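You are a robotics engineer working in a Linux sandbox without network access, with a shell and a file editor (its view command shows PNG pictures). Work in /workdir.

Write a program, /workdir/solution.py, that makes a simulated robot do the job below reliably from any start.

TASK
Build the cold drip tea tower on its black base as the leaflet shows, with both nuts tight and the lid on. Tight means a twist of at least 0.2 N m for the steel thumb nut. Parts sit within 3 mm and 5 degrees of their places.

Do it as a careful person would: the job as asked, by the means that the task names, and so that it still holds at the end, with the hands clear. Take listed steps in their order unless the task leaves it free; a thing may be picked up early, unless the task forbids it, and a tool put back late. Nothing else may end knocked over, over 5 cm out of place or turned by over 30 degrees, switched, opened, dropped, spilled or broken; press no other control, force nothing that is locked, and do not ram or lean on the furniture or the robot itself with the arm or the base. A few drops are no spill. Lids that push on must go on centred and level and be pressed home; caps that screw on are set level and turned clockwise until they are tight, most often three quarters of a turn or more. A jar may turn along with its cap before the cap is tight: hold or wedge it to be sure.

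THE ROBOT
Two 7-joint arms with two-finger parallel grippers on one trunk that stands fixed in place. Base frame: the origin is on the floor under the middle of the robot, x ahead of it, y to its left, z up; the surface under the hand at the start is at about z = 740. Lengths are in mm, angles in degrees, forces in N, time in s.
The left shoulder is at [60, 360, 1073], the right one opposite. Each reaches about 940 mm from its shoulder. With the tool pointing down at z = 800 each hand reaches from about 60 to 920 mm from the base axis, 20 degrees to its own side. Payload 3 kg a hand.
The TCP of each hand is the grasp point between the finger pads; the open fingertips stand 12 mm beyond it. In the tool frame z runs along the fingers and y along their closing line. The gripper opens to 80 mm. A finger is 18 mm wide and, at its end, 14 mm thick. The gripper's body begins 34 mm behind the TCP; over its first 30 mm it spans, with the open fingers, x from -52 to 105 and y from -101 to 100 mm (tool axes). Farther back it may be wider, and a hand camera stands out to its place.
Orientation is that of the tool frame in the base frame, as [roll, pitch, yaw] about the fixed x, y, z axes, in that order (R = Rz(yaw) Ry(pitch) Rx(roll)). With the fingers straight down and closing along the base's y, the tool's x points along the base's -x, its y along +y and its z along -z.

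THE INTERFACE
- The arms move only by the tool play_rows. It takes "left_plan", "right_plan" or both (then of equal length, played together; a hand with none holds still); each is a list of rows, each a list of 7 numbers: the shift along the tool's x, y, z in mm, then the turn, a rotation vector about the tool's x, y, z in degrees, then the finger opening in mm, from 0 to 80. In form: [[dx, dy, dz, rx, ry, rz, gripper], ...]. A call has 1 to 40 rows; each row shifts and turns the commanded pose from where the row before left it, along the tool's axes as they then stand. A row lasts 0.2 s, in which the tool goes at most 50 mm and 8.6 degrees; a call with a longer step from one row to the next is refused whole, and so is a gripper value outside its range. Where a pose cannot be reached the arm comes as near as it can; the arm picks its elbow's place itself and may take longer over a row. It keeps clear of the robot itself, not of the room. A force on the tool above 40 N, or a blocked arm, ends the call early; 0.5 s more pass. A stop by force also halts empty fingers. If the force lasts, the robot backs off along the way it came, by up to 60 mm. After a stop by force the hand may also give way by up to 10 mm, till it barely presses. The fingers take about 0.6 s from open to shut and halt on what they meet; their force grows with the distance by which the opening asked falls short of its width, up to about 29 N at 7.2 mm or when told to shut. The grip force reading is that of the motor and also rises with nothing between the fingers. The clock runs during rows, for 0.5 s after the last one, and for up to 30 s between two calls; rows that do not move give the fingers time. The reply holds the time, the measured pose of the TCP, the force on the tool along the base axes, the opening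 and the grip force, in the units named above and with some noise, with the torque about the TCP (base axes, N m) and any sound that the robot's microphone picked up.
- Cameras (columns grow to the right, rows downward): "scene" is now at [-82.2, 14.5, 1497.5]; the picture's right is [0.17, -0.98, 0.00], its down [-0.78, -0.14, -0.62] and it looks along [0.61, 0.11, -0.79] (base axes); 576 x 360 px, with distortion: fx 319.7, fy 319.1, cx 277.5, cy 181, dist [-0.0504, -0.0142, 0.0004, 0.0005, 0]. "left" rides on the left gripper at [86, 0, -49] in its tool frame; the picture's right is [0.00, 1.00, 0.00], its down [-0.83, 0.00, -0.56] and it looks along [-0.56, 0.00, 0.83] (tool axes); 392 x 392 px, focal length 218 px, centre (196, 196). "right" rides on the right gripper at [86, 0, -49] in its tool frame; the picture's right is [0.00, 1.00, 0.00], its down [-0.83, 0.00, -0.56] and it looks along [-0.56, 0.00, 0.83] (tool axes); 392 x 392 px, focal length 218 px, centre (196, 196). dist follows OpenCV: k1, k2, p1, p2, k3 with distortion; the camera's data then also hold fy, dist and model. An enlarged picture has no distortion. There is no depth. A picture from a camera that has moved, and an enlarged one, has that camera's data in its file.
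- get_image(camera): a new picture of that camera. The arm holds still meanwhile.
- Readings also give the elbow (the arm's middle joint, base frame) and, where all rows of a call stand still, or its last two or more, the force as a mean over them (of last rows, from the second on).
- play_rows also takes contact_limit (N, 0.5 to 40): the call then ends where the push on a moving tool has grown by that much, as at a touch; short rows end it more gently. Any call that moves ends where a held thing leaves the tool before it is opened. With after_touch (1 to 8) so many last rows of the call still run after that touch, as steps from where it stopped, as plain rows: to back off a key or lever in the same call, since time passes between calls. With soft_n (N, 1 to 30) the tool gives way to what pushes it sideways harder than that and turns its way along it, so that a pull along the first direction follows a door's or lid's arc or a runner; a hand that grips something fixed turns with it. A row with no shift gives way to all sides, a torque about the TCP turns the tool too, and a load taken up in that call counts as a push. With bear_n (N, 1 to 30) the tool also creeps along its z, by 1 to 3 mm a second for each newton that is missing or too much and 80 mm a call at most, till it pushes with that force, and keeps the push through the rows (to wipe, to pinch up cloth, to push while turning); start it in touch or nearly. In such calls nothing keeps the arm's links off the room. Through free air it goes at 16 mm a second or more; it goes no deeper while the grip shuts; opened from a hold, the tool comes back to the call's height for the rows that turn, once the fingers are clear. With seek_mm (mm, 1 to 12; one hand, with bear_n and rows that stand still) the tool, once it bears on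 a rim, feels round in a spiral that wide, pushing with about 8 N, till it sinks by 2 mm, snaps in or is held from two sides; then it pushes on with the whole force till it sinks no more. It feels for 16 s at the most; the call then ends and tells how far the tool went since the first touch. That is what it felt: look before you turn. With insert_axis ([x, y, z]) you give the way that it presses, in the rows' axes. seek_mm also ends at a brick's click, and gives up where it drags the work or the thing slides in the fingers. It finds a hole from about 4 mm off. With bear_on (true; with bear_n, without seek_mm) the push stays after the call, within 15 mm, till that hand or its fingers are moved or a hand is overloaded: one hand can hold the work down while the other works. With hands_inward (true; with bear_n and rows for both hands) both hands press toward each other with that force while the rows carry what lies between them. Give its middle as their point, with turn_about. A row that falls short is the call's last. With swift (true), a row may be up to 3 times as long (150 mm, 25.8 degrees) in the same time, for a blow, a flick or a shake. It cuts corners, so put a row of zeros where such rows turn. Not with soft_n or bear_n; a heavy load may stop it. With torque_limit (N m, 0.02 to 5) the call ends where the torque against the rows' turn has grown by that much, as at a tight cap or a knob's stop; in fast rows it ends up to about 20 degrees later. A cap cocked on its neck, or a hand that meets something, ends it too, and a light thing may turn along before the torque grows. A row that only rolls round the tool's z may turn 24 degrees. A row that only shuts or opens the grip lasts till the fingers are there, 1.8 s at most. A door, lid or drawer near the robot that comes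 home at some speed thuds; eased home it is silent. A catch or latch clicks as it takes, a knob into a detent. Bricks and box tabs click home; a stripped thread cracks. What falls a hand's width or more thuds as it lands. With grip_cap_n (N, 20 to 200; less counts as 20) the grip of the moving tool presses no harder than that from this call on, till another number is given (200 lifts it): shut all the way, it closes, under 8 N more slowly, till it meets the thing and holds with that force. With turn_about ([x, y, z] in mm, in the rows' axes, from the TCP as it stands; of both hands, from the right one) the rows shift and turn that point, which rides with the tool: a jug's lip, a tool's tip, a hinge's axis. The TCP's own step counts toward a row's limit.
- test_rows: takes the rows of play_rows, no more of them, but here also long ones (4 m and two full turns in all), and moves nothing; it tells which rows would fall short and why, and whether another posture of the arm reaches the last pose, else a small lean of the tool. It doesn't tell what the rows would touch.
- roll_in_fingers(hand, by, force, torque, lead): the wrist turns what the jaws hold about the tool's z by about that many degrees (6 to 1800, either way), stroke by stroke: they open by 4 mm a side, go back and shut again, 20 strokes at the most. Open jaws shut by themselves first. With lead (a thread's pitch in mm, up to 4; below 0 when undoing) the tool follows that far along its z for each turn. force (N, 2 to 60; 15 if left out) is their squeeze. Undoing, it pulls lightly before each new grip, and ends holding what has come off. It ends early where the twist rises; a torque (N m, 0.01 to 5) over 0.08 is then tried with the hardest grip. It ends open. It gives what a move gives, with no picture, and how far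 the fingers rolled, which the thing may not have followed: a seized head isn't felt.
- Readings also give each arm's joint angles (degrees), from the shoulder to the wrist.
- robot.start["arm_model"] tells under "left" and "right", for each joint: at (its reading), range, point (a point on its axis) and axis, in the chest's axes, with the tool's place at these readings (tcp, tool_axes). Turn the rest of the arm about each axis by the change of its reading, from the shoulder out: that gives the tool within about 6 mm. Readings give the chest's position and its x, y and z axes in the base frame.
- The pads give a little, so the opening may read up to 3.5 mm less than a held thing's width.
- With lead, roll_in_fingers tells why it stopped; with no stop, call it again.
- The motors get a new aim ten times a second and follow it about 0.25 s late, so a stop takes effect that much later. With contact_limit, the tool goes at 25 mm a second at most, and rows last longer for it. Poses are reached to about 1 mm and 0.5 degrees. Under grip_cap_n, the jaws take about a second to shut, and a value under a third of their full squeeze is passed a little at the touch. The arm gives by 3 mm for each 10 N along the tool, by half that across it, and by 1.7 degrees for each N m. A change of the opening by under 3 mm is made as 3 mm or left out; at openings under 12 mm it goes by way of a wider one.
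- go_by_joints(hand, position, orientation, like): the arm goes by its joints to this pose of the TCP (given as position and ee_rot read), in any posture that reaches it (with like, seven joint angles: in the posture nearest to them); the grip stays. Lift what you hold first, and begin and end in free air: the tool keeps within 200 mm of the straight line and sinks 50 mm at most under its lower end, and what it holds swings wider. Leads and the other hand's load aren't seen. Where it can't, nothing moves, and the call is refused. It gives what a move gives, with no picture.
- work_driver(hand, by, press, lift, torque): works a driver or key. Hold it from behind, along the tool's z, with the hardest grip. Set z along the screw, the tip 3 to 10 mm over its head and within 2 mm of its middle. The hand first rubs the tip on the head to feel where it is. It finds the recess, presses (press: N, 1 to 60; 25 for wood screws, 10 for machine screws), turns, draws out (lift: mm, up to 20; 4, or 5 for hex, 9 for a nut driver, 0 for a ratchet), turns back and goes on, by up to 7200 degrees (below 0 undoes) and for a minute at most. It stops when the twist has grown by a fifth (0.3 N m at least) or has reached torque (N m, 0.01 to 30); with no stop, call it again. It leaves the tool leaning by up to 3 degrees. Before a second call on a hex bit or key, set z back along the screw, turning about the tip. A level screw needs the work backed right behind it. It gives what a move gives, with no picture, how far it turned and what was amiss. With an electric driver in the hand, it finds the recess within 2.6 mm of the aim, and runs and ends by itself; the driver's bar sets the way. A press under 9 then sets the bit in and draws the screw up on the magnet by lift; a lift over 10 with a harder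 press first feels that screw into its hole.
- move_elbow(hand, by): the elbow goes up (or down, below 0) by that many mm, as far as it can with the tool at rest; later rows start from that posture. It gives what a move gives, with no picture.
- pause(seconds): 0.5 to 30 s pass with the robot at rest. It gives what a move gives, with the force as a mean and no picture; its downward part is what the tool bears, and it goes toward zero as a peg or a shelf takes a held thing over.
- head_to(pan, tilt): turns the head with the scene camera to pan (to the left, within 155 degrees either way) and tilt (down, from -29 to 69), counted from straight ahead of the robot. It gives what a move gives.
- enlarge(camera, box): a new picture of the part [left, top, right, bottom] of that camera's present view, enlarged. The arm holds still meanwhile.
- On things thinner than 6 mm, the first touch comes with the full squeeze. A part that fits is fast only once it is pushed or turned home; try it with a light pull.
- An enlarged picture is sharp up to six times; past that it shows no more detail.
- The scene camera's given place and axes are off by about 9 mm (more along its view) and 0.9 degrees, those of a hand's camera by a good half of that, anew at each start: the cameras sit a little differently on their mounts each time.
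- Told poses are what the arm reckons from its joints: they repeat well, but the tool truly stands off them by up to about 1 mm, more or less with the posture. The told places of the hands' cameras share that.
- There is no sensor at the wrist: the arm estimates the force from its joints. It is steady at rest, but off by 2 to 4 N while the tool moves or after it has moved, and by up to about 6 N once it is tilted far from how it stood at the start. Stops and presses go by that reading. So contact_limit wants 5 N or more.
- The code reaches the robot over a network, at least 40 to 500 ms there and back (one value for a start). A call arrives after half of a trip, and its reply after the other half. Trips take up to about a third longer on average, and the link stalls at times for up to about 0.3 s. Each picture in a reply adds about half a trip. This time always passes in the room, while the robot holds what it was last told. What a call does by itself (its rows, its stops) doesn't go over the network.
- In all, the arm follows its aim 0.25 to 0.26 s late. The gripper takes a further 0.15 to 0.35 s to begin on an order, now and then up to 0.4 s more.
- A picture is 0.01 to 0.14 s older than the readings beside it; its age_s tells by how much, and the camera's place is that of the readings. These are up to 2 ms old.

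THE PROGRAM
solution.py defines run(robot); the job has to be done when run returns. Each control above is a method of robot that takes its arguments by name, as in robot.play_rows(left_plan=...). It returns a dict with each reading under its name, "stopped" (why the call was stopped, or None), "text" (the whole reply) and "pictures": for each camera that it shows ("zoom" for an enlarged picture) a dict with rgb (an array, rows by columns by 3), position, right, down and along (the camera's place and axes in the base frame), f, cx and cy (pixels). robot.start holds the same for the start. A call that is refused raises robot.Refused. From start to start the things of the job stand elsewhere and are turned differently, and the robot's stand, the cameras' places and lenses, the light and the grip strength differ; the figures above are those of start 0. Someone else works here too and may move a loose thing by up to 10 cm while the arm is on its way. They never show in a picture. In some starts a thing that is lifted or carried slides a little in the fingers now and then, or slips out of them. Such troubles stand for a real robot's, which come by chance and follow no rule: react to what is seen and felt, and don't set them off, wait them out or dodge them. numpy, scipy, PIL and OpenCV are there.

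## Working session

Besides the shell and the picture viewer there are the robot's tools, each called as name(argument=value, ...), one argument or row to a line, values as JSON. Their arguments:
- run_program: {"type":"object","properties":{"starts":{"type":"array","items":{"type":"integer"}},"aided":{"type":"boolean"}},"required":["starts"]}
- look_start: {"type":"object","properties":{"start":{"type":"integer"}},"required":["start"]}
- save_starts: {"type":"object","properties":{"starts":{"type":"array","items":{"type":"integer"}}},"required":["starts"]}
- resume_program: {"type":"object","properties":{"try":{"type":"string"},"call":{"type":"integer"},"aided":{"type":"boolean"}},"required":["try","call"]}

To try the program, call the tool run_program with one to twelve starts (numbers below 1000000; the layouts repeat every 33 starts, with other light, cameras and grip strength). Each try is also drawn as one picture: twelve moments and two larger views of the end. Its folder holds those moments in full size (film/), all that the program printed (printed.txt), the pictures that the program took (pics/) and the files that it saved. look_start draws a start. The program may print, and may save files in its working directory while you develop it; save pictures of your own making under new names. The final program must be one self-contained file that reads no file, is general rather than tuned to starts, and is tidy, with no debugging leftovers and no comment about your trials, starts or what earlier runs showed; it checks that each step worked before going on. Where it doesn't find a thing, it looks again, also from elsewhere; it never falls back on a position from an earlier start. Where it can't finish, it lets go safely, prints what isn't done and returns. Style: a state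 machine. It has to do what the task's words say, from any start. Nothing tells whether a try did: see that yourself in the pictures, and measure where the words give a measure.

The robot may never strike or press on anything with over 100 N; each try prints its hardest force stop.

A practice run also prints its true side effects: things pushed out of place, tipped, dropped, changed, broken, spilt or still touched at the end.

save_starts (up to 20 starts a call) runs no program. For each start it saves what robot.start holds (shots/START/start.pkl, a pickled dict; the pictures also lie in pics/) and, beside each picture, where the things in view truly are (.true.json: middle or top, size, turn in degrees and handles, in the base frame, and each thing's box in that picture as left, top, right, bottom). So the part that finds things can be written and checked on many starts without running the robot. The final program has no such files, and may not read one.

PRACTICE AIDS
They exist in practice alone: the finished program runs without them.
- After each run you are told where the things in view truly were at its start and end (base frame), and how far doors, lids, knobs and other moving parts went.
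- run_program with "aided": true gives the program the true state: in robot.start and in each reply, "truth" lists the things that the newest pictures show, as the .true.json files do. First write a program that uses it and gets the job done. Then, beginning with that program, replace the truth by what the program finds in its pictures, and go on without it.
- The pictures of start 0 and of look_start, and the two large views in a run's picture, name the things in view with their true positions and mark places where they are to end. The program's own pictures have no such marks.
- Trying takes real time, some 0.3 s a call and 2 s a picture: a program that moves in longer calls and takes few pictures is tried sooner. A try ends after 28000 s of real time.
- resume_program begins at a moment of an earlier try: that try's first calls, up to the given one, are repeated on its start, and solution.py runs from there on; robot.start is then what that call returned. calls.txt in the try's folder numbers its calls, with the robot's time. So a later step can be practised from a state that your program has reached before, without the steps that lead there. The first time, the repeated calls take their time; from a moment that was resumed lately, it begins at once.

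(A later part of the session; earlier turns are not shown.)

```bash
cd /workdir && cat src/e_scene.py
```

```text
# ---------------------------------------------------------------------------------------------
# The things on the table
# ---------------------------------------------------------------------------------------------

# A part goes into its support at x along it.  Its foot meets the support at the height "entry"
# and comes to rest at the height "seat", where it is pressed with "press" N.  The fingertips
# have to stay over the height "rim".  Heights are counted from the support's foot.
# A shelf may be borrowed before its turn, to rake in a part that is out of reach; "rakes" names that.
Step = namedtuple("Step", "part support x entry seat press rim rakes", defaults=(TOUCH, 0.0, None))
NUT_SEAT = UPPER_SHOULDER + SHELF_THICKNESS
STEPS = (
    Step("flask", "base", 0.0, RING_TOP, PLATE_TOP),
    Step("dark shelf", "base", 0.0, UPPER_SHOULDER, LOWER_SHOULDER),
    Step("green glass", "dark shelf", 0.0, SHELF_THICKNESS, SHELF_THICKNESS - SPIGOT),
    Step("sieve", "green glass", 0.0, GREEN_HEIGHT, GREEN_FLOOR, rim=GREEN_HEIGHT),
    Step("pale shelf", "base", 0.0, POST_TOP, UPPER_SHOULDER),
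    Step("first nut", "base", -POST_X, POST_TOP, NUT_SEAT),
    Step("second nut", "base", POST_X, POST_TOP, NUT_SEAT),
    Step("blue glass", "pale shelf", 0.0, SHELF_THICKNESS, SHELF_THICKNESS - SPIGOT),
    Step("lid", "blue glass", 0.0, BLUE_HEIGHT, BLUE_HEIGHT - LID_PLUG, press=12.0),
)
# The plainest parts are looked for first, so that the others cannot be mistaken for them.
SEARCH_ORDER = ("blue glass", "green glass", "flask", "pale shelf", "dark shelf", "lid", "sieve",
                "first nut", "second nut")
WORK_AREA = ((170, -520), (1040, 560))
SEEN = 0.5                  # the least match of a thing that counts as seen


def kind(name):
    return name.split()[-1]


def away_from(points, shape, fits):
    """The fits that do not have the shape's middle at one of the points."""
    return [fit for fit in fits if all(length(apply(fit.pose, shape.middle) - at) > 12 for at in points)]


class Scene:
    """Where the things are thought to be."""

    def __init__(self):
        self.places = {}            # the pose of each thing that has been found and is not held
        self.built = []             # the parts that are in the tower and have been checked
        self.table = None           # the outline of the table top
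        self.clutter = None         # a cloud for the strange things around a part that is out of reach
        self.disturbed = False      # whether parts may have fallen over
        self.mistakes = []          # points where the next part was not, though it had seemed so

    def body(self, name):
        return Body(SHAPES[name], self.places[name])

    def middle(self, name):
        return apply(self.places[name], SHAPES[name].middle)

    def bodies(self, *left_out):
        return [self.body(name) for name in self.places if name not in left_out]

    def tower(self):
        return [self.body(name) for name in ["base", *self.built]]

    def over_base(self, point, margin=0.0):
        return (abs(apply(inverse(self.places["base"]), point)[:2]) < np.add((90, 60), margin)).all()

    def tower_top(self):
        return corners_of(*(body for body in self.bodies() if self.over_base(body.pose[:3, 3])))[:, 2].max()

    def seat(self, step, height=None):
        """A part's pose in the middle of its support, or at a height over it."""
        return self.places[step.support] @ frame((step.x, 0, step.seat if height is None else height))

    def place(self, step):
        """The point where a part's foot belongs, however its support sits in the tower."""
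        return np.r_[apply(self.places["base"], (step.x, 0, 0))[:2], self.seat(step)[2, 3]]

    def in_seat(self, step, pose):
        """Whether a part at that pose has entered its seat."""
        foot = inverse(self.seat(step, step.entry)) @ pose
        return length(foot[:2, 3]) < 4 and step.seat - step.entry - 4 < foot[2, 3] < -2 and lean(foot) < 10

    def put(self, name, pose):
        """Notes a thing's pose; the whole tower goes along with any of its parts."""
        old = self.places.get(name, pose)
        pose = SHAPES[name].aligned(pose, old)
        if name == "base" or name in self.built:
            turn = bearing(pose[:3, 0]) - bearing(old[:3, 0]) if SHAPES[name].symmetry == 180 else 0.0
            change = frame((*pose[:2, 3], 0), turn) @ frame((*-old[:2, 3], 0))
            for member in {"base", *self.built} & set(self.places):
                self.places[member] = change @ self.places[member]
        if name not in self.places or name not in ("base", *self.built):
            self.places[name] = pose

    def target(self, name):
        """The shape by which a thing is measured, and the bodies that may hide it."""
        if name == "base":
            return Tower(self.tower()), self.bodies("base", *self.built)
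        return SHAPES[name], self.bodies(name)

    def accept(self, name, views, fits, held=()):
        """Notes the fit that matches best, if it matches well enough, and tells whether it does."""
        shape, others = self.target(name)
        twins = [self.middle(other) for other in self.places if other != name and kind(other) == kind(name)]
        fits = away_from(twins, shape, fits)
        bodies = [Body(shape, fit.pose) for fit in fits]
        matches = np.array([fit.quality for fit in fits])
        for index in np.flatnonzero(matches > SEEN - 0.2):
            matches[index] += 0.2 * colour_match(views, bodies[index], [*others, *held])
            if shape.colour == "edge":      # steel mirrors the table, which blurs its outline
                matches[index] += 0.15 * bareness(views, bodies[index], [*others, *held])
        if matches.max(initial=0) < SEEN:
            return False
        # Of two outlines that both match, the longer one explains more of the picture.
        sizes = [sum(len(view.outline(body, others)[0]) for view in views) for body in bodies]
        self.put(name, fits[np.argmax((matches - SEEN) * sizes)].pose)
        return True

    def find_table(self, views):
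        chart = Chart(views, self.bodies(), cell=8.0)
        seen = cv2.morphologyEx(np.uint8(chart.layer("table", 0) > 0.5), cv2.MORPH_OPEN, np.ones((5, 5)))
        things = [body.pose[:2, 3] for body in self.bodies()]
        self.table = cv2.convexHull(np.float32([*chart.cells[seen > 0], *things]))

    def find_clutter(self, views, around):
        points = Chart(views, self.bodies(), around[:2] - 220, around[:2] + 220, cell=3.0).borders()[::2]
        self.clutter = np.vstack([np.column_stack([points + z * UP, np.full(len(points), 6.0)])
                                  for z in (8, 35, 60, 85)])

    def on_table(self, point, margin):
        return cv2.pointPolygonTest(self.table, (float(point[0]), float(point[1])), True) > margin

    def find_leaflet(self, views):
        others = self.bodies("leaflet")
        for rough in Chart(views, others, cell=4.0).candidates(SHAPES["leaflet"], 1):
            if rough.quality > 0.4:
                leaflet = Body(SHAPES["leaflet"], rough.pose)
                self.places["leaflet"] = measure(views, leaflet, others, reach=45.0, turn=7.0).pose

    def find(self, name, views, around=None, fallen=False, reach=150.0):
        """Looks for a thing on the table, everywhere or around a point, standing or also fallen."""
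        shape, others = self.target(name)
        low, high = WORK_AREA if around is None else (around[:2] - reach - 120, around[:2] + reach + 120)
        allowed = None if around is None else lambda cells: length(cells - around[:2]) < reach
        chart = Chart(views, others, low, high)
        standing = [(measure(views, Body(shape, rough.pose), others, reach=9.0), rough.quality)
                    for rough in chart.candidates(shape, 5, allowed)]
        standing = [(fit.quality + colours, fit) for fit, colours in standing if fit.quality > SEEN - 0.15]
        fits = [max(standing, key=lambda entry: entry[0])[1]] if standing else []
        if fallen:
            for point in chart.blobs(shape, 10 if shape.colour == "edge" else 3, allowed):
                fits += measure_fallen(views, shape, point, others) if self.on_table(point, -10) else []
            fits = [fit for fit in fits if self.on_table(apply(fit.pose, shape.middle), 0)]
        return self.accept(name, views, away_from(self.mistakes, shape, fits))

    def find_all(self, step, views):
        """Looks for every thing whose place is not known, and tells whether all of them are known now."""
        if self.disturbed:
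            self.locate("base", views)
            for name in self.review(views):
                del self.places[name]
        if "leaflet" not in self.places:
            self.find_leaflet(views)
        for name in SEARCH_ORDER:
            if name not in self.places:
                self.find(name, views, fallen=self.disturbed)
        if self.disturbed and step.part not in self.places and not self.find_in_tower(step, views):
            self.find_on_top(step.part, views)
        self.find_table(views)
        return len(self.places) == len(SHAPES)

    def find_on_top(self, name, views):
        """Looks for a part on the base plate and the shelves; their own edges match half of any outline."""
        (shape, others), fits = self.target(name), []
        for board in (body for body in others if body.shape.symmetry == 180):
            x, y, top = board.shape.boxes[0][1]
            for spot in grid((-0.7 * x, 0, 0.7 * x), (-y / 2, y / 2) if y > 36 else [0], [top]):
                fits += measure_fallen(views, shape, apply(board.pose, spot), others, 36.0)
        fits = [fit for fit in fits if fit.quality > SEEN + 0.1]
        return self.accept(name, views, away_from(self.mistakes, shape, fits))

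    def find_in_tower(self, step, views):
        """Looks for a part in its seat, or caught on the way into it."""
        shape, others = self.target(step.part)
        seated = measure(views, Body(shape, self.seat(step)), others, 3.0, 2.0)
        offsets = grid(span(3, 1.5), span(3, 1.5), np.arange(0, step.entry - step.seat + 4, 1.5))
        rough = next(search(views, shape, [seated.pose], offsets, others, 1.5))
        slack = resting_slack(shape, rough, side=1.0, height=3.0, tilt=3.0)
        caught = refine(views, Body(shape, rough), others, slack)
        return self.accept(step.part, views, [caught if caught.quality > seated.quality + 0.1 else seated])

    def confirm(self, name, views, held=()):
        """Measures a thing where it is thought to be, and tells whether it is there."""
        shape, others = self.target(name)
        body, others = Body(shape, self.places[name]), [*others, *held]
        fit = measure(views, body, others, 12.0)
        if name == "base" and not shown(views, body, others, 0.45):
            # A sliver of the tower tells little about its turn, so that is kept if it still matches.
            unturned = best_resting(views, shape, [body.pose], others, 4.0, 1.0, turn=0.02)
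            fit = unturned if unturned.quality > fit.quality - 0.08 else fit
        return self.accept(name, views, [fit], held)

    def inspect(self, name, views):
        """Decides anew in which way a part rests where it is."""
        (shape, others), body = self.target(name), self.body(name)
        point = np.r_[self.middle(name)[:2], lowest(body.pose, shape.corners)]
        fits = [measure(views, body, others), *measure_fallen(views, shape, point, others, 18.0)]
        if len(shape.leans) > 1 and point[2] < TABLE + PLATE_TOP + 5 and overlap(body, others) > -10:
            fits += measure_propped(views, shape, point, others)
        return self.accept(name, views, fits)

    def locate(self, name, views, held=()):
        """Measures a thing; if it has been moved, looks around for it."""
        return self.confirm(name, views, held) or self.find(name, views, self.places[name][:3, 3])

    def review(self, views, held=()):
        """Locates the parts for later steps that the pictures show well, and names those that are gone."""
        gone = []
        for name in (step.part for step in STEPS[len(self.built) + 1:] if step.part in self.places):
            known = self.body(name)
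            if shown(views, known, [*self.bodies(name), *held]):
                doubt = min(length(view.eye - known.pose[:3, 3]) for view in views) / 30
                if not self.locate(name, views, held):
                    gone.append(name)
                elif length(corners_of(self.body(name)) - corners_of(known)).max() < doubt:
                    self.places[name] = known.pose
        return gone

    def adjust(self, name, views, held):
        """Corrects a thing's pose by what little of it the pictures show; tells whether it is there."""
        body = self.body(name)
        slack = resting_slack(*body, side=0.8, height=0.2, turn=0.15)
        fit = refine(views, body, [*self.bodies(name), *held], slack, (1.6, 1.1, 0.7))
        if fit.quality > 0.4:
            self.put(name, fit.pose)
        return fit.quality > 0.4
```

```bash
cd /workdir && cat src/f_planner.py
```

```text
# ---------------------------------------------------------------------------------------------
# Grips, and the choice among them
# ---------------------------------------------------------------------------------------------

# pose is the tool's in the part's frame; seats tells whether the part can go into the tower so.
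# Slanted fingers may stay short of that pose, and take a far part with their tips.
# A rough grip is not square to the part, which may turn as the fingers shut.
Grip = namedtuple("Grip", "pose width opening cost seats short rough", defaults=(False, 0.0, False))
# lift is the way from the pose back to where the hand is free.
Pick = namedtuple("Pick", "arm grip pose lift merit")
# tool is the tool's pose for letting go of a part, and pose the part's after that.
Rest = namedtuple("Rest", "tool pose lift useful")
# The tool looks at a far part from lookout, goes beside it to start, and sweeps that way along push.
Stroke = namedtuple("Stroke", "lookout start push way merit")

HOVER = 100.0
MOST_TILT = 51.0
TIP_GAP = 2.5               # between the fingertips and what a part rests on
EASY_REACH = 860.0          # from a shoulder, as seen from above
RAKE_GAP = 7.0              # between a raking shelf and the part, before a stroke
RAKE_HOVER = 150.0


def far_grips(pose, width, opening):
    return [Grip(pose, width, opening, 8 + short, short=short) for short in (6, 12, 17, 21)
            if short < 11 + width / 5]


def round_grips(height, slanted_height, width, opening):
    """Grips on a standing round part; slanted ones reach farther."""
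    grips = [Grip(tool_pose((0, 0, height), 0), width, opening, 0, True)]
    for tilt in (-15, 15, -22, 22, -30, 30, -38, 38, -45, 45):
        grips.append(Grip(tool_pose((0, 0, slanted_height), 0, tilt), width, opening, abs(tilt) / 6))
    grips.append(Grip(tool_pose((0, 0, slanted_height), 0, -22), width, opening, 14, short=6))
    return grips + far_grips(tool_pose((0, 0, slanted_height), 0, -47), width, opening)


def shelf_grips(hole, low):
    """Grips on a shelf.  If it sits low, the hand passes the posts only with a finger in its hole."""
    inner = np.sqrt(hole ** 2 - 9 ** 2)
    grips = [Grip(tool_pose((0, y, 14.5), 0), 29 - inner, 43 - inner, 20 * (not low), True)
             for y in (-(29 + inner) / 2, (29 + inner) / 2)]
    for x, tilt in itertools.product((0, -30, 30, -60, 60), (0, -18, 18, -33, 33, -44, 44)):
        cost = abs(tilt) / 6 + abs(x) / 15
        grips.append(Grip(tool_pose((x, 0, 15 + 2 * bool(tilt)), 0, tilt), 58, 80, cost, not (low or cost)))
    for tilt in (0, -12, 12, -22, 22, -32, 32, -42, 42):
        inner = np.sqrt(hole ** 2 - (9 + abs(tilt) / 14) ** 2)
        pose = tool_pose(((82 + inner) / 2, -tilt / 12, 16.5), 90, tilt)
        grips.append(Grip(pose, 82 - inner, 80, 8 + abs(tilt) / 3))
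    return grips


STANDING_GRIPS = {
    "flask": round_grips(48, 46, 56, 76),
    "dark shelf": shelf_grips(19, low=True),
    "green glass": round_grips(64, 70, 52, 76),
    "sieve": round_grips(57, 53, 14, 40),
    "pale shelf": shelf_grips(16, low=False),
    "first nut": round_grips(16, 17, 25, 48),
    "second nut": round_grips(16, 17, 25, 48),
    "blue glass": round_grips(80, 86, 58, 80),
    "lid": round_grips(28, 29, 18, 44),
}
RAKE_GRIPS = [Grip(tool_pose((x, 0, 17), 0, tilt), 58, 80, 0)
              for x, tilt in ((-75, 30), (-75, 18), (75, -30), (75, -18))]
# For fallen parts: the grip's height on the axis where the fingers lean against it by 45, 90
# and 135 degrees, the width there, and the opening.
FALLEN_GRIPS = {
    "flask": ((44, 28, 16), 56, 76),
    "green glass": ((64, 50, 28), 52, 74),
    "sieve": ((49, 49, 49), 14, 40),
    "first nut": ((15, 10, 6), 25, 48),
    "second nut": ((15, 10, 6), 25, 48),
    "blue glass": ((82, 55, 29), 58, 80),
    "lid": ((10, 10, 8), 59, 80),
}


def grips_for(name, pose):
    if not posture(pose) or name not in FALLEN_GRIPS:
        return STANDING_GRIPS[name]
    (heights, width, opening), grips = FALLEN_GRIPS[name], []
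    for slant, side in itertools.product((0, -15, 15, -30, 30, -38, 38, -45, 45, -50, 50), (-1, 1)):
        tilt = wrapped(side * (lean(pose) + slant))
        tool = tool_pose((0, 0, np.interp(abs(tilt), (45, 90, 135), heights)), 0, tilt)
        grips.append(Grip(tool, width, opening, abs(slant) / 6))
        grips += far_grips(tool, width, opening)[:3] if abs(slant) == 45 else []
    return grips


def rough_grips(name, pose):
    """Grips from any side on a part that lies; they only serve to bring it to a better spot."""
    shape, grips = SHAPES[name], []
    middle = apply(pose, shape.middle)
    for yaw, tilt in itertools.product(range(0, 360, 15), (0, -25, 25, 45)) if posture(pose) == 1 else ():
        tool = inverse(pose) @ tool_pose(middle, yaw, tilt)
        local = apply(inverse(tool), shape.corners)
        width = np.ptp(local[:, 1])
        if width < 75:
            tool = tool @ frame((0, local[:, 1].min() + width / 2, 0))
            grips += [Grip(tool, width, min(80, width + 14), abs(tilt) / 6 + short, short=short, rough=True)
                      for short in ((0, 12) if tilt == 45 else (0,))]
    return grips


def workable(tools):
    """Which of the tool poses point down enough, with a closing line that is level enough."""
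    return (tools[..., 2, 2] < -np.cos(np.radians(MOST_TILT))) & (abs(tools[..., 2, 1]) < 0.45)


def ways_to_rest(shape, grip_pose, opening):
    """For a part held so: pairs of the tool's pose at letting go and the part's, most upright first.

    They are counted from a point of the table.  The part may be let go a little tipped.
    """
    ways = []
    for rest in shape.leans:
        for share, side in itertools.product((0, 0.5, -0.5, 1, -1), (1, -1) if 0 < rest < 180 else (1,)):
            tool = shape.resting(side * rest + share * shape.steady) @ grip_pose
            short = max(0.0, 1.5 - lowest(tool, finger_shape(round(opening)).corners))
            if workable(tool) and short < 4 and lowest(tool, PALM.corners) + short > 3.5:
                ways.append((shifted(tool, short * UP), shape.resting(side * rest)))
            if not shape.steady:
                break
    return ways


def way_back(pick, load):
    """The way to rest in which a part is let go as it lay before; if it was propped up, it will sink."""
    shape, pose = load.shape, pick.pose @ load.pose
    back = inverse(frame((*apply(pose, shape.middle)[:2], lowest(pose, shape.corners))))
    rest = min(shape.leans, key=lambda angle: abs(angle - lean(pose)))
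    return back @ pick.pose, frame(yaw=bearing(pose[:3, 2])) @ shape.resting(rest)


def best_pose(arm, poses, cloud, opening, lift):
    """Of some tool poses that are come at from above, the index of the roomiest, and its merit."""
    ways = np.linspace(0, lift, int(lift / 35) + 2)
    joints, ease = arm.chain.solve(backed(poses[:, None], ways).reshape(-1, 4, 4))
    joints, ease = joints.reshape(len(poses), -1, 7), ease.reshape(len(poses), -1).min(1)

    def merit_of(index, count):
        gap = arm.chain.gaps(joints[index, :count], cloud, opening).min() if ease[index] >= 0 else 0.0
        return 12 * np.log(min(gap, 40) / 3) + 6 * np.log(min(ease[index] + 1, 40)) if gap > 2.5 else -np.inf

    # The whole way down is checked only for those that are best at its end.
    merits, checked = [merit_of(index, 1) for index in range(len(poses))], set()
    while (best := int(np.argmax(merits))) not in checked:
        merits[best] = merit_of(best, len(ways))
        checked.add(best)
    return best, merits[best]


# The wrist's twist, the hand's height, and the direction in which the camera then sees the base.
BASE_VIEWS = ((0, 1130, 0, 0), (-70, 1070, 0.5, -0.3), (-30, 1070, -0.5, -0.3), (30, 1050, 0, -0.45),
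              (90, 1070, 0.5, -0.3), (125, 1070, -0.5, -0.3))


class Planner:
    """Chooses hands, grips and places."""

    def __init__(self, scene, arms):
        self.scene, self.arms = scene, arms
        self.failed = []            # the picks with which the next part could not be taken

    def cloud(self, arm, *left_out):
        """What that arm has to keep clear of while the other is stowed."""
        return np.vstack([cloud_of(self.scene.bodies(*left_out))]
                         + [other.stowed for other in self.arms if other is not arm])

    def cloud_at_seat(self, arm, step):
        return self.cloud(arm, step.part, *[step.support] * bool(step.rim))

    def lift(self, point):
        """How far the hand has to rise from a part that rests at the point till it is free."""
        return max(HOVER, (self.scene.tower_top() + 30 - point[2]) * self.scene.over_base(point, 125))

    def views_of_base(self, arm):
        """Tool poses that show the base from several sides and distances."""
        middle, cloud, found = self.scene.places["base"][:3, 3] + 105 * UP, self.cloud(arm), []
        outwards = bearing(middle - arm.chain.shoulder)
        for twist, height, aside, down in BASE_VIEWS:
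            for share, tilt in itertools.product((1.0, 0.75, 0.5), (0, 10, 20)):
                pose = tool_pose((0, 0, height), outwards + share * twist * arm.chain.sense, tilt)
                camera = pose @ CAMERA_MOUNT
                ray, way = camera[:3, :3] @ [aside * arm.chain.sense, down, 1], middle - camera[:3, 3]
                pose = shifted(pose, way - ray * way[2] / ray[2])
                joints, ease = arm.chain.solve(pose[None])
                if ease[0] > 8 and arm.chain.gaps(joints, cloud, 80)[0] > ROOM:
                    found.append(pose)
                    break
        return found

    def seating(self, arm, step, grip_pose, opening):
        """The best tool pose that seats the part held so, and its merit."""
        seat = self.scene.seat(step)
        poses = seat @ SHAPES[step.part].spins @ grip_pose
        lift = self.scene.tower_top() + 30 - seat[2, 3]
        index, merit = best_pose(arm, poses, self.cloud_at_seat(arm, step), opening, lift)
        return poses[index], merit

    def seaters(self, step):
        """The pairs of arm and grip that can seat the part, or rake with it, each with its merit."""
        if step.rakes:
            merits = [(arm, grip, self.stroke(arm, step, inverse(grip.pose)).merit)
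                      for arm in self.arms for grip in RAKE_GRIPS]
        else:
            merits = [(arm, grip, self.seating(arm, step, grip.pose, grip.width + 6)[1])
                      for arm in self.arms for grip in STANDING_GRIPS[step.part] if grip.seats]
        return [entry for entry in merits if np.isfinite(entry[2])]

    def excess(self, points):
        """How far the points are beyond the easy reach of both hands, to which the leaflet is in the way."""
        (leaflet, pose), excesses = self.scene.body("leaflet"), []
        for arm in self.arms:
            outwards = (points - arm.chain.shoulder) * [1, 1, 0]
            room = leaflet.distance(apply(inverse(pose), points + 110 * (UP - unit(outwards))))
            excesses.append(np.maximum(0, length(outwards) - EASY_REACH) + np.maximum(0, 125 - room))
        return np.minimum(*excesses)

    def stroke(self, arm, step, held):
        """The sweep by which the side of a shelf, held so, best pushes the far part towards the robot."""
        part, middle = self.scene.body(step.rakes), self.scene.middle(step.rakes)
        held = held @ frame(yaw=180 * (inverse(held)[0, 3] < 0))        # with its x towards the hand
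        cloud = np.vstack([self.cloud(arm, step.part, step.rakes), self.scene.clutter])
        near = cloud[length(cloud[:, :3] - middle) < 250]
        near[:, 2] = TABLE + 11     # nothing may get under the shoulder of a glass
        cloud, load = np.vstack([cloud, near]), Body(SHAPES[step.part], held)
        ways, best = np.arange(0, 150, 10), Stroke(None, None, None, 0, -np.inf)
        for side, turn, overhang in itertools.product((1, -1), range(-12, 78, 4), (26, 12)):
            shelf = frame((*middle[:2], TABLE + 4), bearing(arm.chain.shoulder - middle) + side * turn)
            push = -side * shelf[:3, 1]
            aside = ((middle - corners_of(part)) @ push).max() + 29 + RAKE_GAP
            start = shelf @ frame((82 - overhang, side * aside, 0)) @ inverse(held)
            lookout = shifted(start, RAKE_HOVER * UP - 40 * push)
            shifts = np.maximum(0, ways - RAKE_GAP)[:, None] * push
            local = apply(inverse(part.pose), near[:, :3] - shifts[:, None])
            room = (part.shape.distance(local) - near[:, 3]).min(1, initial=25)
            gains = self.excess(middle) - self.excess(middle + shifts)
            merits = np.where(gains > 8, gains + 2 * room - ways / 6 + overhang / 4, -np.inf)
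            if merits.max() <= best.merit:
                continue
            way_in = [lookout, *backed(start, np.linspace(0, RAKE_HOVER, 5))]
            if arm.chain.solve(np.array(way_in))[1].min() < 1:
                continue
            joints, ease = arm.chain.solve(shifted(start, ways[:, None] * push))
            for index, way in enumerate(ways):
                if ease[index] < 1 or room[index] < min(room[0] - 1, -2) or (
                        arm.chain.gaps(joints[index, None], cloud, 58, load)[0] < 3):
                    break
                if merits[index] > best.merit:
                    best = Stroke(lookout, start, push, way, merits[index])
        return best

    def picks(self, step, pose, choices):
        """The ways to take the part at that pose, best first; a choice is an arm, a grip and a merit."""
        shape, found = SHAPES[step.part], []
        level = lowest(pose, shape.corners)
        lift = self.lift(np.r_[pose[:2, 3], level])
        if step.rim and self.scene.in_seat(step, pose):
            level = self.scene.seat(step, step.rim)[2, 3] - TIP_GAP / 2
            clouds = {arm: self.cloud_at_seat(arm, step) for arm in self.arms}
        else:
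            clouds = {arm: self.cloud(arm, step.part) for arm in self.arms}
        for arm, grip, bonus in choices:
            tools = pose @ shape.spins @ grip.pose
            tools = shifted(tools, -grip.short * unit(tools[:, :3, 2] * [1, 1, 0]))
            deep = np.maximum(0, level + TIP_GAP - lowest(tools, finger_shape(round(grip.opening)).corners))
            tools = backed(tools, deep / way_out(tools)[:, 2].clip(0.1))[workable(tools) & (deep < 10)]
            for failed in (pick.pose for pick in self.failed if pick.arm is arm):
                tools, bonus = tools[abs((tools - failed) * [40, 40, 40, 1]).max((1, 2)) > 15], bonus - 15
            if len(tools):
                index, merit = best_pose(arm, tools, clouds[arm], grip.opening, lift)
                merit += bonus - grip.cost - 20 * abs(tools[index, 2, 1]) - 50 * arm.camera.dazzled
                found += [Pick(arm, grip, tools[index], lift, merit)] if np.isfinite(merit) else []
        return sorted(found, key=lambda pick: -pick.merit)

    def useful_picks(self, step, pose, seaters):
        """The picks that get a standing part into the tower, or a fallen one more upright."""
        if not posture(pose):
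            return self.picks(step, pose, seaters)
        choices = []
        for grip in grips_for(step.part, pose):
            ways = ways_to_rest(SHAPES[step.part], grip.pose, grip.opening)
            if ways and posture(ways[0][1]) < posture(pose):
                choices += [(arm, grip, 0.0) for arm in self.arms]
        return self.picks(step, pose, choices)

    def spots(self, name):
        """Poses on the table with room around them for the part, the best first."""
        shape, cloud = SHAPES[name], cloud_of(self.scene.bodies(name))
        level, found = np.column_stack([cloud[:, :2], np.full(len(cloud), TABLE + 5)]), []
        yaws = np.arange(0, 180, 30) if shape.symmetry == 180 else [0]
        for x, y, yaw in grid(np.arange(280, 820, 35), np.arange(-420, 420, 35), yaws):
            pose = frame((x, y, TABLE), yaw)
            room = length(level - pose[:3, 3]).min() - shape.radius
            if shape.symmetry == 180 and -55 < room < 70:
                room = shape.distance(apply(inverse(pose), level)).min()
            if room > 22 and self.scene.on_table((x, y), 90):
                found.append((apart(pose, self.scene.places["base"])[0] / 10 - min(room, 70), pose))
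        return [pose for _, pose in sorted(found, key=lambda entry: entry[0])]

    def relay(self, step, pick, load, seaters):
        """Where to set a held part down, as upright as can be, so that it can go on from there."""
        arm, opening, spots = pick.arm, pick.grip.opening, self.spots(step.part)[:90]
        cloud, best, most = self.cloud(arm, step.part), None, -np.inf
        ways = ways_to_rest(load.shape, inverse(load.pose), opening)
        for tool, resting in ways if ways and not pick.grip.rough else [way_back(pick, load)]:
            good = tried = 0
            for spot in spots:
                placings, lift = spot @ load.shape.spins, self.lift(spot[:3, 3])
                index, merit = best_pose(arm, placings @ tool, cloud, opening, lift)
                if np.isfinite(merit):
                    onward = self.useful_picks(step, placings[index] @ resting, seaters)
                    good, tried = good + bool(onward), tried + 1
                    merit += onward[0].merit - good if onward else -1000
                    rest = Rest(placings[index] @ tool, placings[index] @ resting, lift, bool(onward))
                    best, most = (rest, merit) if merit > most else (best, most)
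                if good == 8 or tried == 24:
                    break
            if good:
                break
        return best

    def detours(self, step, pose, useful):
        """Picks for setting a part down elsewhere, each with the worst posture that is worth it."""
        for pick in useful[:6]:
            yield pick, posture(pose) - 1
        for grips in (grips_for, rough_grips):
            choices = itertools.product(self.arms, grips(step.part, pose), [0.0])
            for pick in self.picks(step, pose, choices)[:6]:
                yield pick, posture(pose)

    def choose(self, step):
        """How to take the part, if it can be taken, and whether it can go straight to its use."""
        shape, pose, seaters = *self.scene.body(step.part), self.seaters(step)
        if not seaters:
            return None, False
        useful = self.useful_picks(step, pose, seaters)
        if useful and not posture(pose):
            return useful[0], True
        for pick, worst in self.detours(step, pose, useful):
            load = Body(shape, inverse(pick.pose) @ shape.aligned(pose, pick.pose))
            rest = self.relay(step, pick, load, seaters)
            if rest and rest.useful and posture(rest.pose) <= worst:
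                return pick, False
        return None, False
```

```bash
cd /workdir && cat src/d_arm.py
```

```text
# ---------------------------------------------------------------------------------------------
# The arms
# ---------------------------------------------------------------------------------------------

CAMERA_MOUNT = frame((86.0, 0.0, -49.2), yaw=90.0, roll=-34.17)
CAMERA_FOCAL, CAMERA_SIZE = 218.3, 392
ELBOW_STRAIGHT = 27.0
TOUCH = 6.0                 # the force, in N, that counts as a touch
ROOM = 22.0                 # the gap that a travelling arm keeps where it can
SELF_MARGIN = 30.0
# Spheres that cover the forearm: how far back from the wrist, how far aside, and the radius.
FOREARM = ((0, -8, 50), (0, 25, 50), (0, 60, 51), (0, 92, 50), (45, 92, 48), (90, 85, 46), (135, 70, 48),
           (175, 40, 58), (215, 15, 62), (255, 0, 62), (300, 0, 62), (345, 0, 62))

Leg = namedtuple("Leg", "stops gap")


class Chain:
    """An arm's joints: which poses it reaches, and where its links then are."""

    def __init__(self, start, side):
        model = start["arm_model"][side]
        chest = pose_of(start["chest position"], np.transpose(start["chest axes"]))
        self.points = apply(chest, model["point"])
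        self.axes = unit(np.array(model["axis"]) @ chest[:3, :3].T)
        self.tool = chest @ pose_of(model["tcp"], np.transpose(model["tool_axes"]))
        self.at, self.limits = np.array(model["at"]), np.array(model["range"], float)
        self.limits[3, 0] = ELBOW_STRAIGHT + 3
        self.shoulder, self.sense = self.points[0], np.sign(self.axes[0, 2])
        self.middle_twist = -self.sense * self.limits[6].mean()

    def forward(self, joints):
        """The tool's poses, and each joint's point and axis."""
        turn, shift = np.tile(np.eye(3), (len(joints), 1, 1)), np.zeros((len(joints), 3))
        points, axes = [], []
        for point, axis, angle in zip(self.points, self.axes, (joints - self.at).T):
            points.append(turn @ point + shift)
            axes.append(turn @ axis)
            turn = turn @ rotation(angle[:, None] * axis)
            shift = points[-1] - turn @ point
        return pose_of(shift, turn) @ self.tool, np.stack(points, 1), np.stack(axes, 1)

    def coordinates(self, poses):
        """Tool poses as bearing, radius and height from the shoulder, wrist twist and two leans."""
        offset = poses[:, :3, 3] - self.shoulder
        azimuth = np.degrees(np.arctan2(offset[:, 1], offset[:, 0]))
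        turn = poses[:, :3, :3] @ POINTING_DOWN[:3, :3].T
        leans = unit(np.cross(turn[:, 2], UP)) * np.degrees(np.arccos(np.clip(turn[:, 2, 2:], -1, 1)))
        level = turn @ rotation(-leans)
        yaw = np.degrees(np.arctan2(level[:, 1, 0], level[:, 0, 0]))
        twist = self.middle_twist + wrapped(yaw - azimuth - self.middle_twist)
        return np.column_stack([azimuth, length(offset[:, :2]), poses[:, 2, 3], twist, leans[:, :2]])

    def poses(self, coordinates):
        azimuth, radius, z, twist, lean_x, lean_y = np.transpose(coordinates)
        x = self.shoulder[0] + radius * np.cos(np.radians(azimuth))
        y = self.shoulder[1] + radius * np.sin(np.radians(azimuth))
        turn = rotation((azimuth + twist)[:, None] * UP) @ rotation(np.column_stack([lean_x, lean_y, 0 * z]))
        return pose_of(np.column_stack([x, y, z]), turn @ POINTING_DOWN[:3, :3])

    def between(self, first, last, pace):
        """Tool poses, one for each row, that lead from one pose to another and come to rest."""
        start, end = self.coordinates(np.array([first, last]))
        change = end - start
        way = length(np.array([np.radians(change[0]) * max(start[1], end[1]), change[1], change[2]]))
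        turn = abs(change[0] + change[3]) + length(change[4:])
        count = int(1.5 * max(way / pace, turn / 8)) + 1
        time = np.minimum(np.arange(1, count + 2)[:, None] / count, 1)
        return self.poses(start + time ** 2 * (3 - 2 * time) * change)

    def solve(self, poses):
        """Joint angles with the elbow up, and how far they are from their limits (below 0: beyond)."""
        coordinates, free = self.coordinates(poses), [0, 1, 3, 4, 5, 6]
        joints = np.tile([0.0, 10.0, 0.0, 110.0, 0.0, 60.0, 0.0], (len(poses), 1))
        joints[:, 0], joints[:, 6] = self.sense * coordinates[:, 0], -self.sense * coordinates[:, 3]
        for _ in range(16):
            tools, points, axes = self.forward(joints)
            turn = rotation_vector(poses[:, :3, :3] @ tools[:, :3, :3].transpose(0, 2, 1))
            error = np.hstack([poses[:, :3, 3] - tools[:, :3, 3], 200 * np.radians(turn)])
            change = np.concatenate([np.cross(axes, tools[:, None, :3, 3] - points), 200 * axes], 2)[:, free]
            normal = change @ change.transpose(0, 2, 1) + 20 * np.eye(6)
            step = np.degrees(np.linalg.solve(normal, change @ error[..., None])[..., 0])
            joints[:, free] += step / np.maximum(1, abs(step).max(1, keepdims=True) / 25)
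            joints[:, 3] = np.maximum(joints[:, 3], ELBOW_STRAIGHT + 2)
        ease = np.minimum(joints - self.limits[:, 0], self.limits[:, 1] - joints).min(1)
        return joints, np.where(length(error) < 1, ease, -length(error))

    def spheres(self, joints):
        """The tool's poses, and spheres (x, y, z, radius) that cover the arm from elbow to wrist."""
        tools, points, axes = self.forward(joints)
        elbow, wrist, inwards = points[:, 3], points[:, 4], self.sense * axes[:, 5]
        forearm = unit(axes[:, 4] * np.sign(((elbow - wrist) * axes[:, 4]).sum(1, keepdims=True)))
        balls = [(wrist + back * forearm + aside * inwards, radius) for back, aside, radius in FOREARM]
        balls += [(elbow, 85)] + [(tools[:, :3, 3] - back * tools[:, :3, 2], 48) for back in (180, 210, 245)]
        balls.append(((balls[0][0] + balls[-2][0]) / 2, 48))
        balls = [np.column_stack([centre, np.full(len(centre), radius)]) for centre, radius in balls]
        return tools, np.stack(balls, 1)

    def cloud(self, joints):
        """The arm and its hand in one posture, with the margin by which the other arm keeps off."""
        tools, balls = self.spheres(joints[None])
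        column = [[*self.shoulder - drop * UP, 125] for drop in range(-70, 350, 70)]
        return np.vstack([balls[0], cloud_of([Body(PALM, tools[0])]), column]) + [0, 0, 0, SELF_MARGIN]

    def gaps(self, joints, cloud, opening, load=None):
        """For each posture, the least gap to the cloud and, but for the fingers, to the table."""
        gaps = []
        for pose, balls in zip(*self.spheres(joints)):
            local = apply(inverse(pose), cloud[:, :3])
            near = length(local - [0, 0, -50]) < 220 + cloud[:, 3]
            local, radii = local[near], cloud[near, 3]
            high = cloud[cloud[:, 2] + cloud[:, 3] > balls[:, 2].min() - 120]
            found = [lowest(pose, PALM.corners) - TABLE, PALM.distance(local) - radii,
                     finger_shape(round(opening)).distance(local) - radii,
                     length(high[:, None, :3] - balls[:, :3]) - high[:, 3:] - balls[:, 3]]
            if load:
                found += [load.shape.distance(apply(inverse(load.pose), local)) - radii,
                          lowest(pose, corners_of(load)) - TABLE]
            gaps.append(min(values.min(initial=60) for values in found))
        return np.array(gaps)


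class Arm:
    """One arm with its gripper and its camera."""

    def __init__(self, robot, side):
        self.robot, self.side = robot, side
        self.chain, self.camera = Chain(robot.start, side), Camera()
        self.outwards = np.sign(self.chain.shoulder[1])
        self.home = tool_pose((340, 525 * self.outwards, 1220), 0)
        self.stowed = self.chain.cloud(self.chain.solve(self.home[None])[0][0])
        self.opening = 80.0         # the commanded opening
        self.load = None            # the held body, in the tool's frame
        self.read(robot.start)
        self.aim = self.pose        # the commanded pose, from which rows are counted

    def read(self, reply):
        self.reply, self.stopped = reply, reply.get("stopped")
        self.pose = frame(reply[self.side + "_position"], *reply[self.side + "_ee_rot"][::-1])
        self.width = reply[self.side + "_gripper_width"]
        self.joints = np.array(reply[self.side + "_joint angles"])

    def check_load(self):
        if self.load and (self.width < self.opening + 3 or "left the tool" in (self.stopped or "")):
            self.load = None
            raise Trouble("the part has left the fingers")

    @property
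    def held(self):
        """The held body where it now is."""
        return Body(self.load.shape, self.pose @ self.load.pose)

    def corners(self):
        """Of the hand and its load, in the tool's frame."""
        loads = [corners_of(self.load)] if self.load else []
        return np.vstack([PALM.corners, finger_shape(round(self.width)).corners, *loads])

    # ----- short moves, by rows

    def play(self, poses, **options):
        """Plays a row for each pose, and tells whether all of them ran."""
        for first in range(0, len(poses), 40):
            rows, aim = [], self.aim
            for pose in poses[first:first + 40]:
                step, aim = inverse(aim) @ pose, pose
                rows.append(np.r_[step[:3, 3], rotation_vector(step[:3, :3]), self.opening].tolist())
            self.read(self.robot.play_rows(**{self.side + "_plan": rows}, **options))
            distance, angle = apart(aim, self.pose)
            self.aim = self.pose if self.stopped or distance > 3 or angle > 1 else aim
            self.check_load()
            if self.stopped or distance > 15 or angle > 5:
                return False
        return True

    def refresh(self):
        """Takes new readings; they tell whether the load is still there."""
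        self.play([self.aim])

    def glide(self, goal, pace, **options):
        return self.play(self.chain.between(self.aim, goal, pace), **options)

    def go(self, goal, pace=40.0):
        if not self.glide(goal, pace):
            raise Trouble(f"the {self.side} arm was stopped ({self.stopped or 'out of reach'})")

    def rise(self, way, pace=25.0):
        self.go(shifted(self.aim, way * UP), pace)

    def steer(self, goal, point=(0, 0, 0), tolerance=0.4, tries=4):
        """Corrects the pose in small steps till a point that rides on the tool is where it belongs."""
        for attempt in range(tries):
            error = apply(goal, point) - apply(self.pose, point)
            turn = rotation_vector(goal[:3, :3] @ self.pose[:3, :3].T)
            if length(error * [1, 1, 0.3]) < tolerance and length(turn) < 1.1 * tolerance:
                break
            gain = 0.9 if attempt == 0 and length(error) > 1.5 else 0.6
            axes = rotation(gain * turn * (length(turn) > 0.5 * tolerance)) @ self.aim[:3, :3]
            nearer = pose_of(apply(self.aim, point) + gain * error - axes @ point, axes)
            if not self.glide(nearer, 4.0, contact_limit=TOUCH):
                break

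    def lower(self, stretches, limit=TOUCH, up=UP):
        """Goes down by stretches of (way, way in a row), and tells whether it touched something."""
        steps = [way / np.ceil(way / pace) for way, pace in stretches if way > 0
                 for _ in range(int(np.ceil(way / pace)))]
        return not self.play([shifted(self.aim, -way * up) for way in np.cumsum(steps)], contact_limit=limit)

    def feel_in(self):
        """Feels around under a light push till the load sinks on."""
        self.play([self.aim] * 2, bear_n=TOUCH, seek_mm=2.0)
        self.aim = self.pose

    # ----- long moves, by the joints

    def leg(self, start, end, cloud, floor=0.0, first=None):
        """The stops between two sets of coordinates, and the least gap on the way through them."""
        change = abs(end - start)
        count = int(max(change[0] / 50, change[1:3].max() / 260, length(change[4:]) / 55)) + 2
        poses = self.chain.poses(np.linspace(start, end, count))
        joints, ease = self.chain.solve(poses)
        if first is not None:
            joints[0], ease[0] = first, 0
        if ease.min() < 0:
            return Leg([], -np.inf)
        path = np.vstack([np.linspace(a, b, int(max(abs(b - a) / [2, 2, 2, 2, 5, 5, 8])) + 2)
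                          for a, b in zip(joints, joints[1:])])
        if lowest(self.chain.forward(path)[0], self.corners()).min() < floor:
            return Leg([], -np.inf)
        gaps = self.chain.gaps(path, cloud, self.width, self.load)
        # A leg out of a tight place is as good as it can be if it gets no tighter.
        gap = ROOM if not floor and gaps.min() > gaps[0] - 1 else gaps.min()
        return Leg(list(zip(poses, joints)), min(gap, ROOM))

    def exits(self, place, height, cloud, first=None):
        """The two best legs from a place up to a height, each with the coordinates of its end."""
        twists = place[3], np.clip(place[3], self.chain.middle_twist - 145, self.chain.middle_twist + 145)
        ends = [(place[0], np.clip(place[1], 330, radius), height, twist, *share * place[4:].round(1))
                for twist, share, radius in itertools.product(twists, (1, 0), (900, 740, 620, 500))]
        legs = [(self.leg(place, end, cloud, first=first), end) for end in np.array([*dict.fromkeys(ends)])]
        return sorted((entry for entry in legs if entry[0].gap > 3), key=lambda entry: -entry[0].gap)[:2]

    def route(self, goal, cloud, floor):
        """The stops of the lowest way to the goal that is in reach and has room all along."""
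        start, end = self.chain.coordinates(np.array([self.pose, goal]))
        best = Leg([], 3.0)
        for height in max(start[2], end[2]) + np.array([0, 40, 80, 130, 190, 260, 340]):
            exits = self.exits(start, height, cloud, self.joints), self.exits(end, height, cloud)
            for (up, over_start), (down, over_end) in itertools.product(*exits):
                over = self.leg(over_start, over_end, cloud, floor)
                gap = min(up.gap, over.gap, down.gap)
                if gap > best.gap:
                    best = Leg(up.stops[1:] + over.stops[1:] + down.stops[-2::-1], gap)
                if best.gap >= ROOM:
                    return best.stops
        if not best.stops:
            raise Trouble(f"the {self.side} arm has no free way")
        return best.stops

    def travel(self, goal, cloud, floor):
        """Goes to the goal; on the level part of the way, hand and load stay over the floor."""
        for pose, joints in self.route(goal, cloud, floor):
            if max(apart(self.aim, pose)) > 1.5:
                self.swing(pose, joints)

    def swing(self, pose, joints, splits=3):
        """Goes to the pose by the joints; a way that the robot refuses is asked for in halves."""
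        angles = Rotation.from_matrix(pose[:3, :3]).as_euler("xyz", degrees=True)
        try:
            self.read(self.robot.go_by_joints(hand=self.side, position=pose[:3, 3].tolist(),
                                              orientation=angles.tolist(), like=joints.tolist()))
        except self.robot.Refused:
            if not splits:
                raise
            halfway = (self.joints + joints) / 2
            self.swing(self.chain.forward(halfway[None])[0][0], halfway, splits - 1)
            self.swing(pose, joints, splits - 1)
            return
        arrived = not self.stopped and apart(self.pose, pose)[0] < 5
        self.aim = pose if arrived else self.pose
        self.check_load()
        if not arrived:
            raise Trouble(f"the {self.side} arm was stopped on its way ({self.stopped})")

    # ----- the fingers and the camera

    def set_fingers(self, opening):
        self.opening = float(np.clip(opening, 0, 80))
        self.refresh()

    def take(self, load, grip):
        """Shuts the fingers on a body, and tells whether they hold it."""
        self.set_fingers(grip.width + 0.5)
        self.set_fingers(0 if grip.rough else grip.width - 12)
        held = self.width > 3 if grip.rough else -7 < self.width - grip.width < 3
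        self.load = load if held else None
        return held

    def let_go(self, opening):
        self.load = None
        self.set_fingers(min(opening, self.width + 3.5))
        self.set_fingers(opening)

    def screw(self, torque, pitch):
        """Turns on what the fingers hold, and tells whether it has got that tight."""
        self.load = None
        self.read(self.robot.roll_in_fingers(hand=self.side, by=1800, force=15, torque=torque, lead=pitch))
        self.aim, self.opening = self.pose, self.width
        return "torque asked for" in (self.stopped or "")

    def unwind(self):
        """Rolls the hand where it is till its wrist is well inside its range."""
        twist, sense = self.joints[6], np.sign(self.chain.axes[6] @ self.chain.tool[:3, 2])
        turn = sense * (np.clip(twist, *self.chain.limits[6] + [70, -70]) - twist)
        self.play([self.aim @ frame(yaw=yaw) for yaw in np.linspace(0, turn, int(abs(turn) / 7) + 2)[1:]])

    def frame_around(self, points, room=1.1):
        """The part of the camera's picture that holds the points; None for all of it."""
        local = apply(inverse(self.pose @ CAMERA_MOUNT @ self.camera.mount), points)
        pixels = CAMERA_SIZE / 2 + CAMERA_FOCAL * local[:, :2] / np.maximum(local[:, 2:], 1)
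        pixels = np.clip(pixels, 0, CAMERA_SIZE)
        side = int(np.clip(room * np.ptp(pixels, axis=0).max() + 8, 66, CAMERA_SIZE))
        left, top = np.clip((pixels.min(0) + pixels.max(0) - side) / 2, 0, CAMERA_SIZE - side).astype(int)
        return (left, top, left + side, top + side) if side < 0.9 * CAMERA_SIZE else None

    def look(self, box=None):
        """A picture from the hand's camera, or of a part of its view."""
        if box is None:
            picture = self.robot.get_image(camera=self.side)["pictures"][self.side]
        else:
            picture = self.robot.enlarge(camera=self.side, box=[*map(int, box)])["pictures"]["zoom"]
        view, expected = View(picture, self.camera), self.pose @ CAMERA_MOUNT
        turn = rotation_vector(view.told[:3, :3] @ expected[:3, :3].T)
        self.camera.offsets.append(((view.told - expected)[:3, 3], turn, expected[:3, :3]))
        view.place()
        view.tool = view.nominal @ inverse(CAMERA_MOUNT)
        hand = (HOUSING, finger_shape(round(self.width)))
        view.riders = [Body(shape, inverse(CAMERA_MOUNT)) for shape in hand]
        return view

    def look_at(self, *bodies, room=1.1):
        return self.look(self.frame_around(corners_of(*bodies), room))
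```

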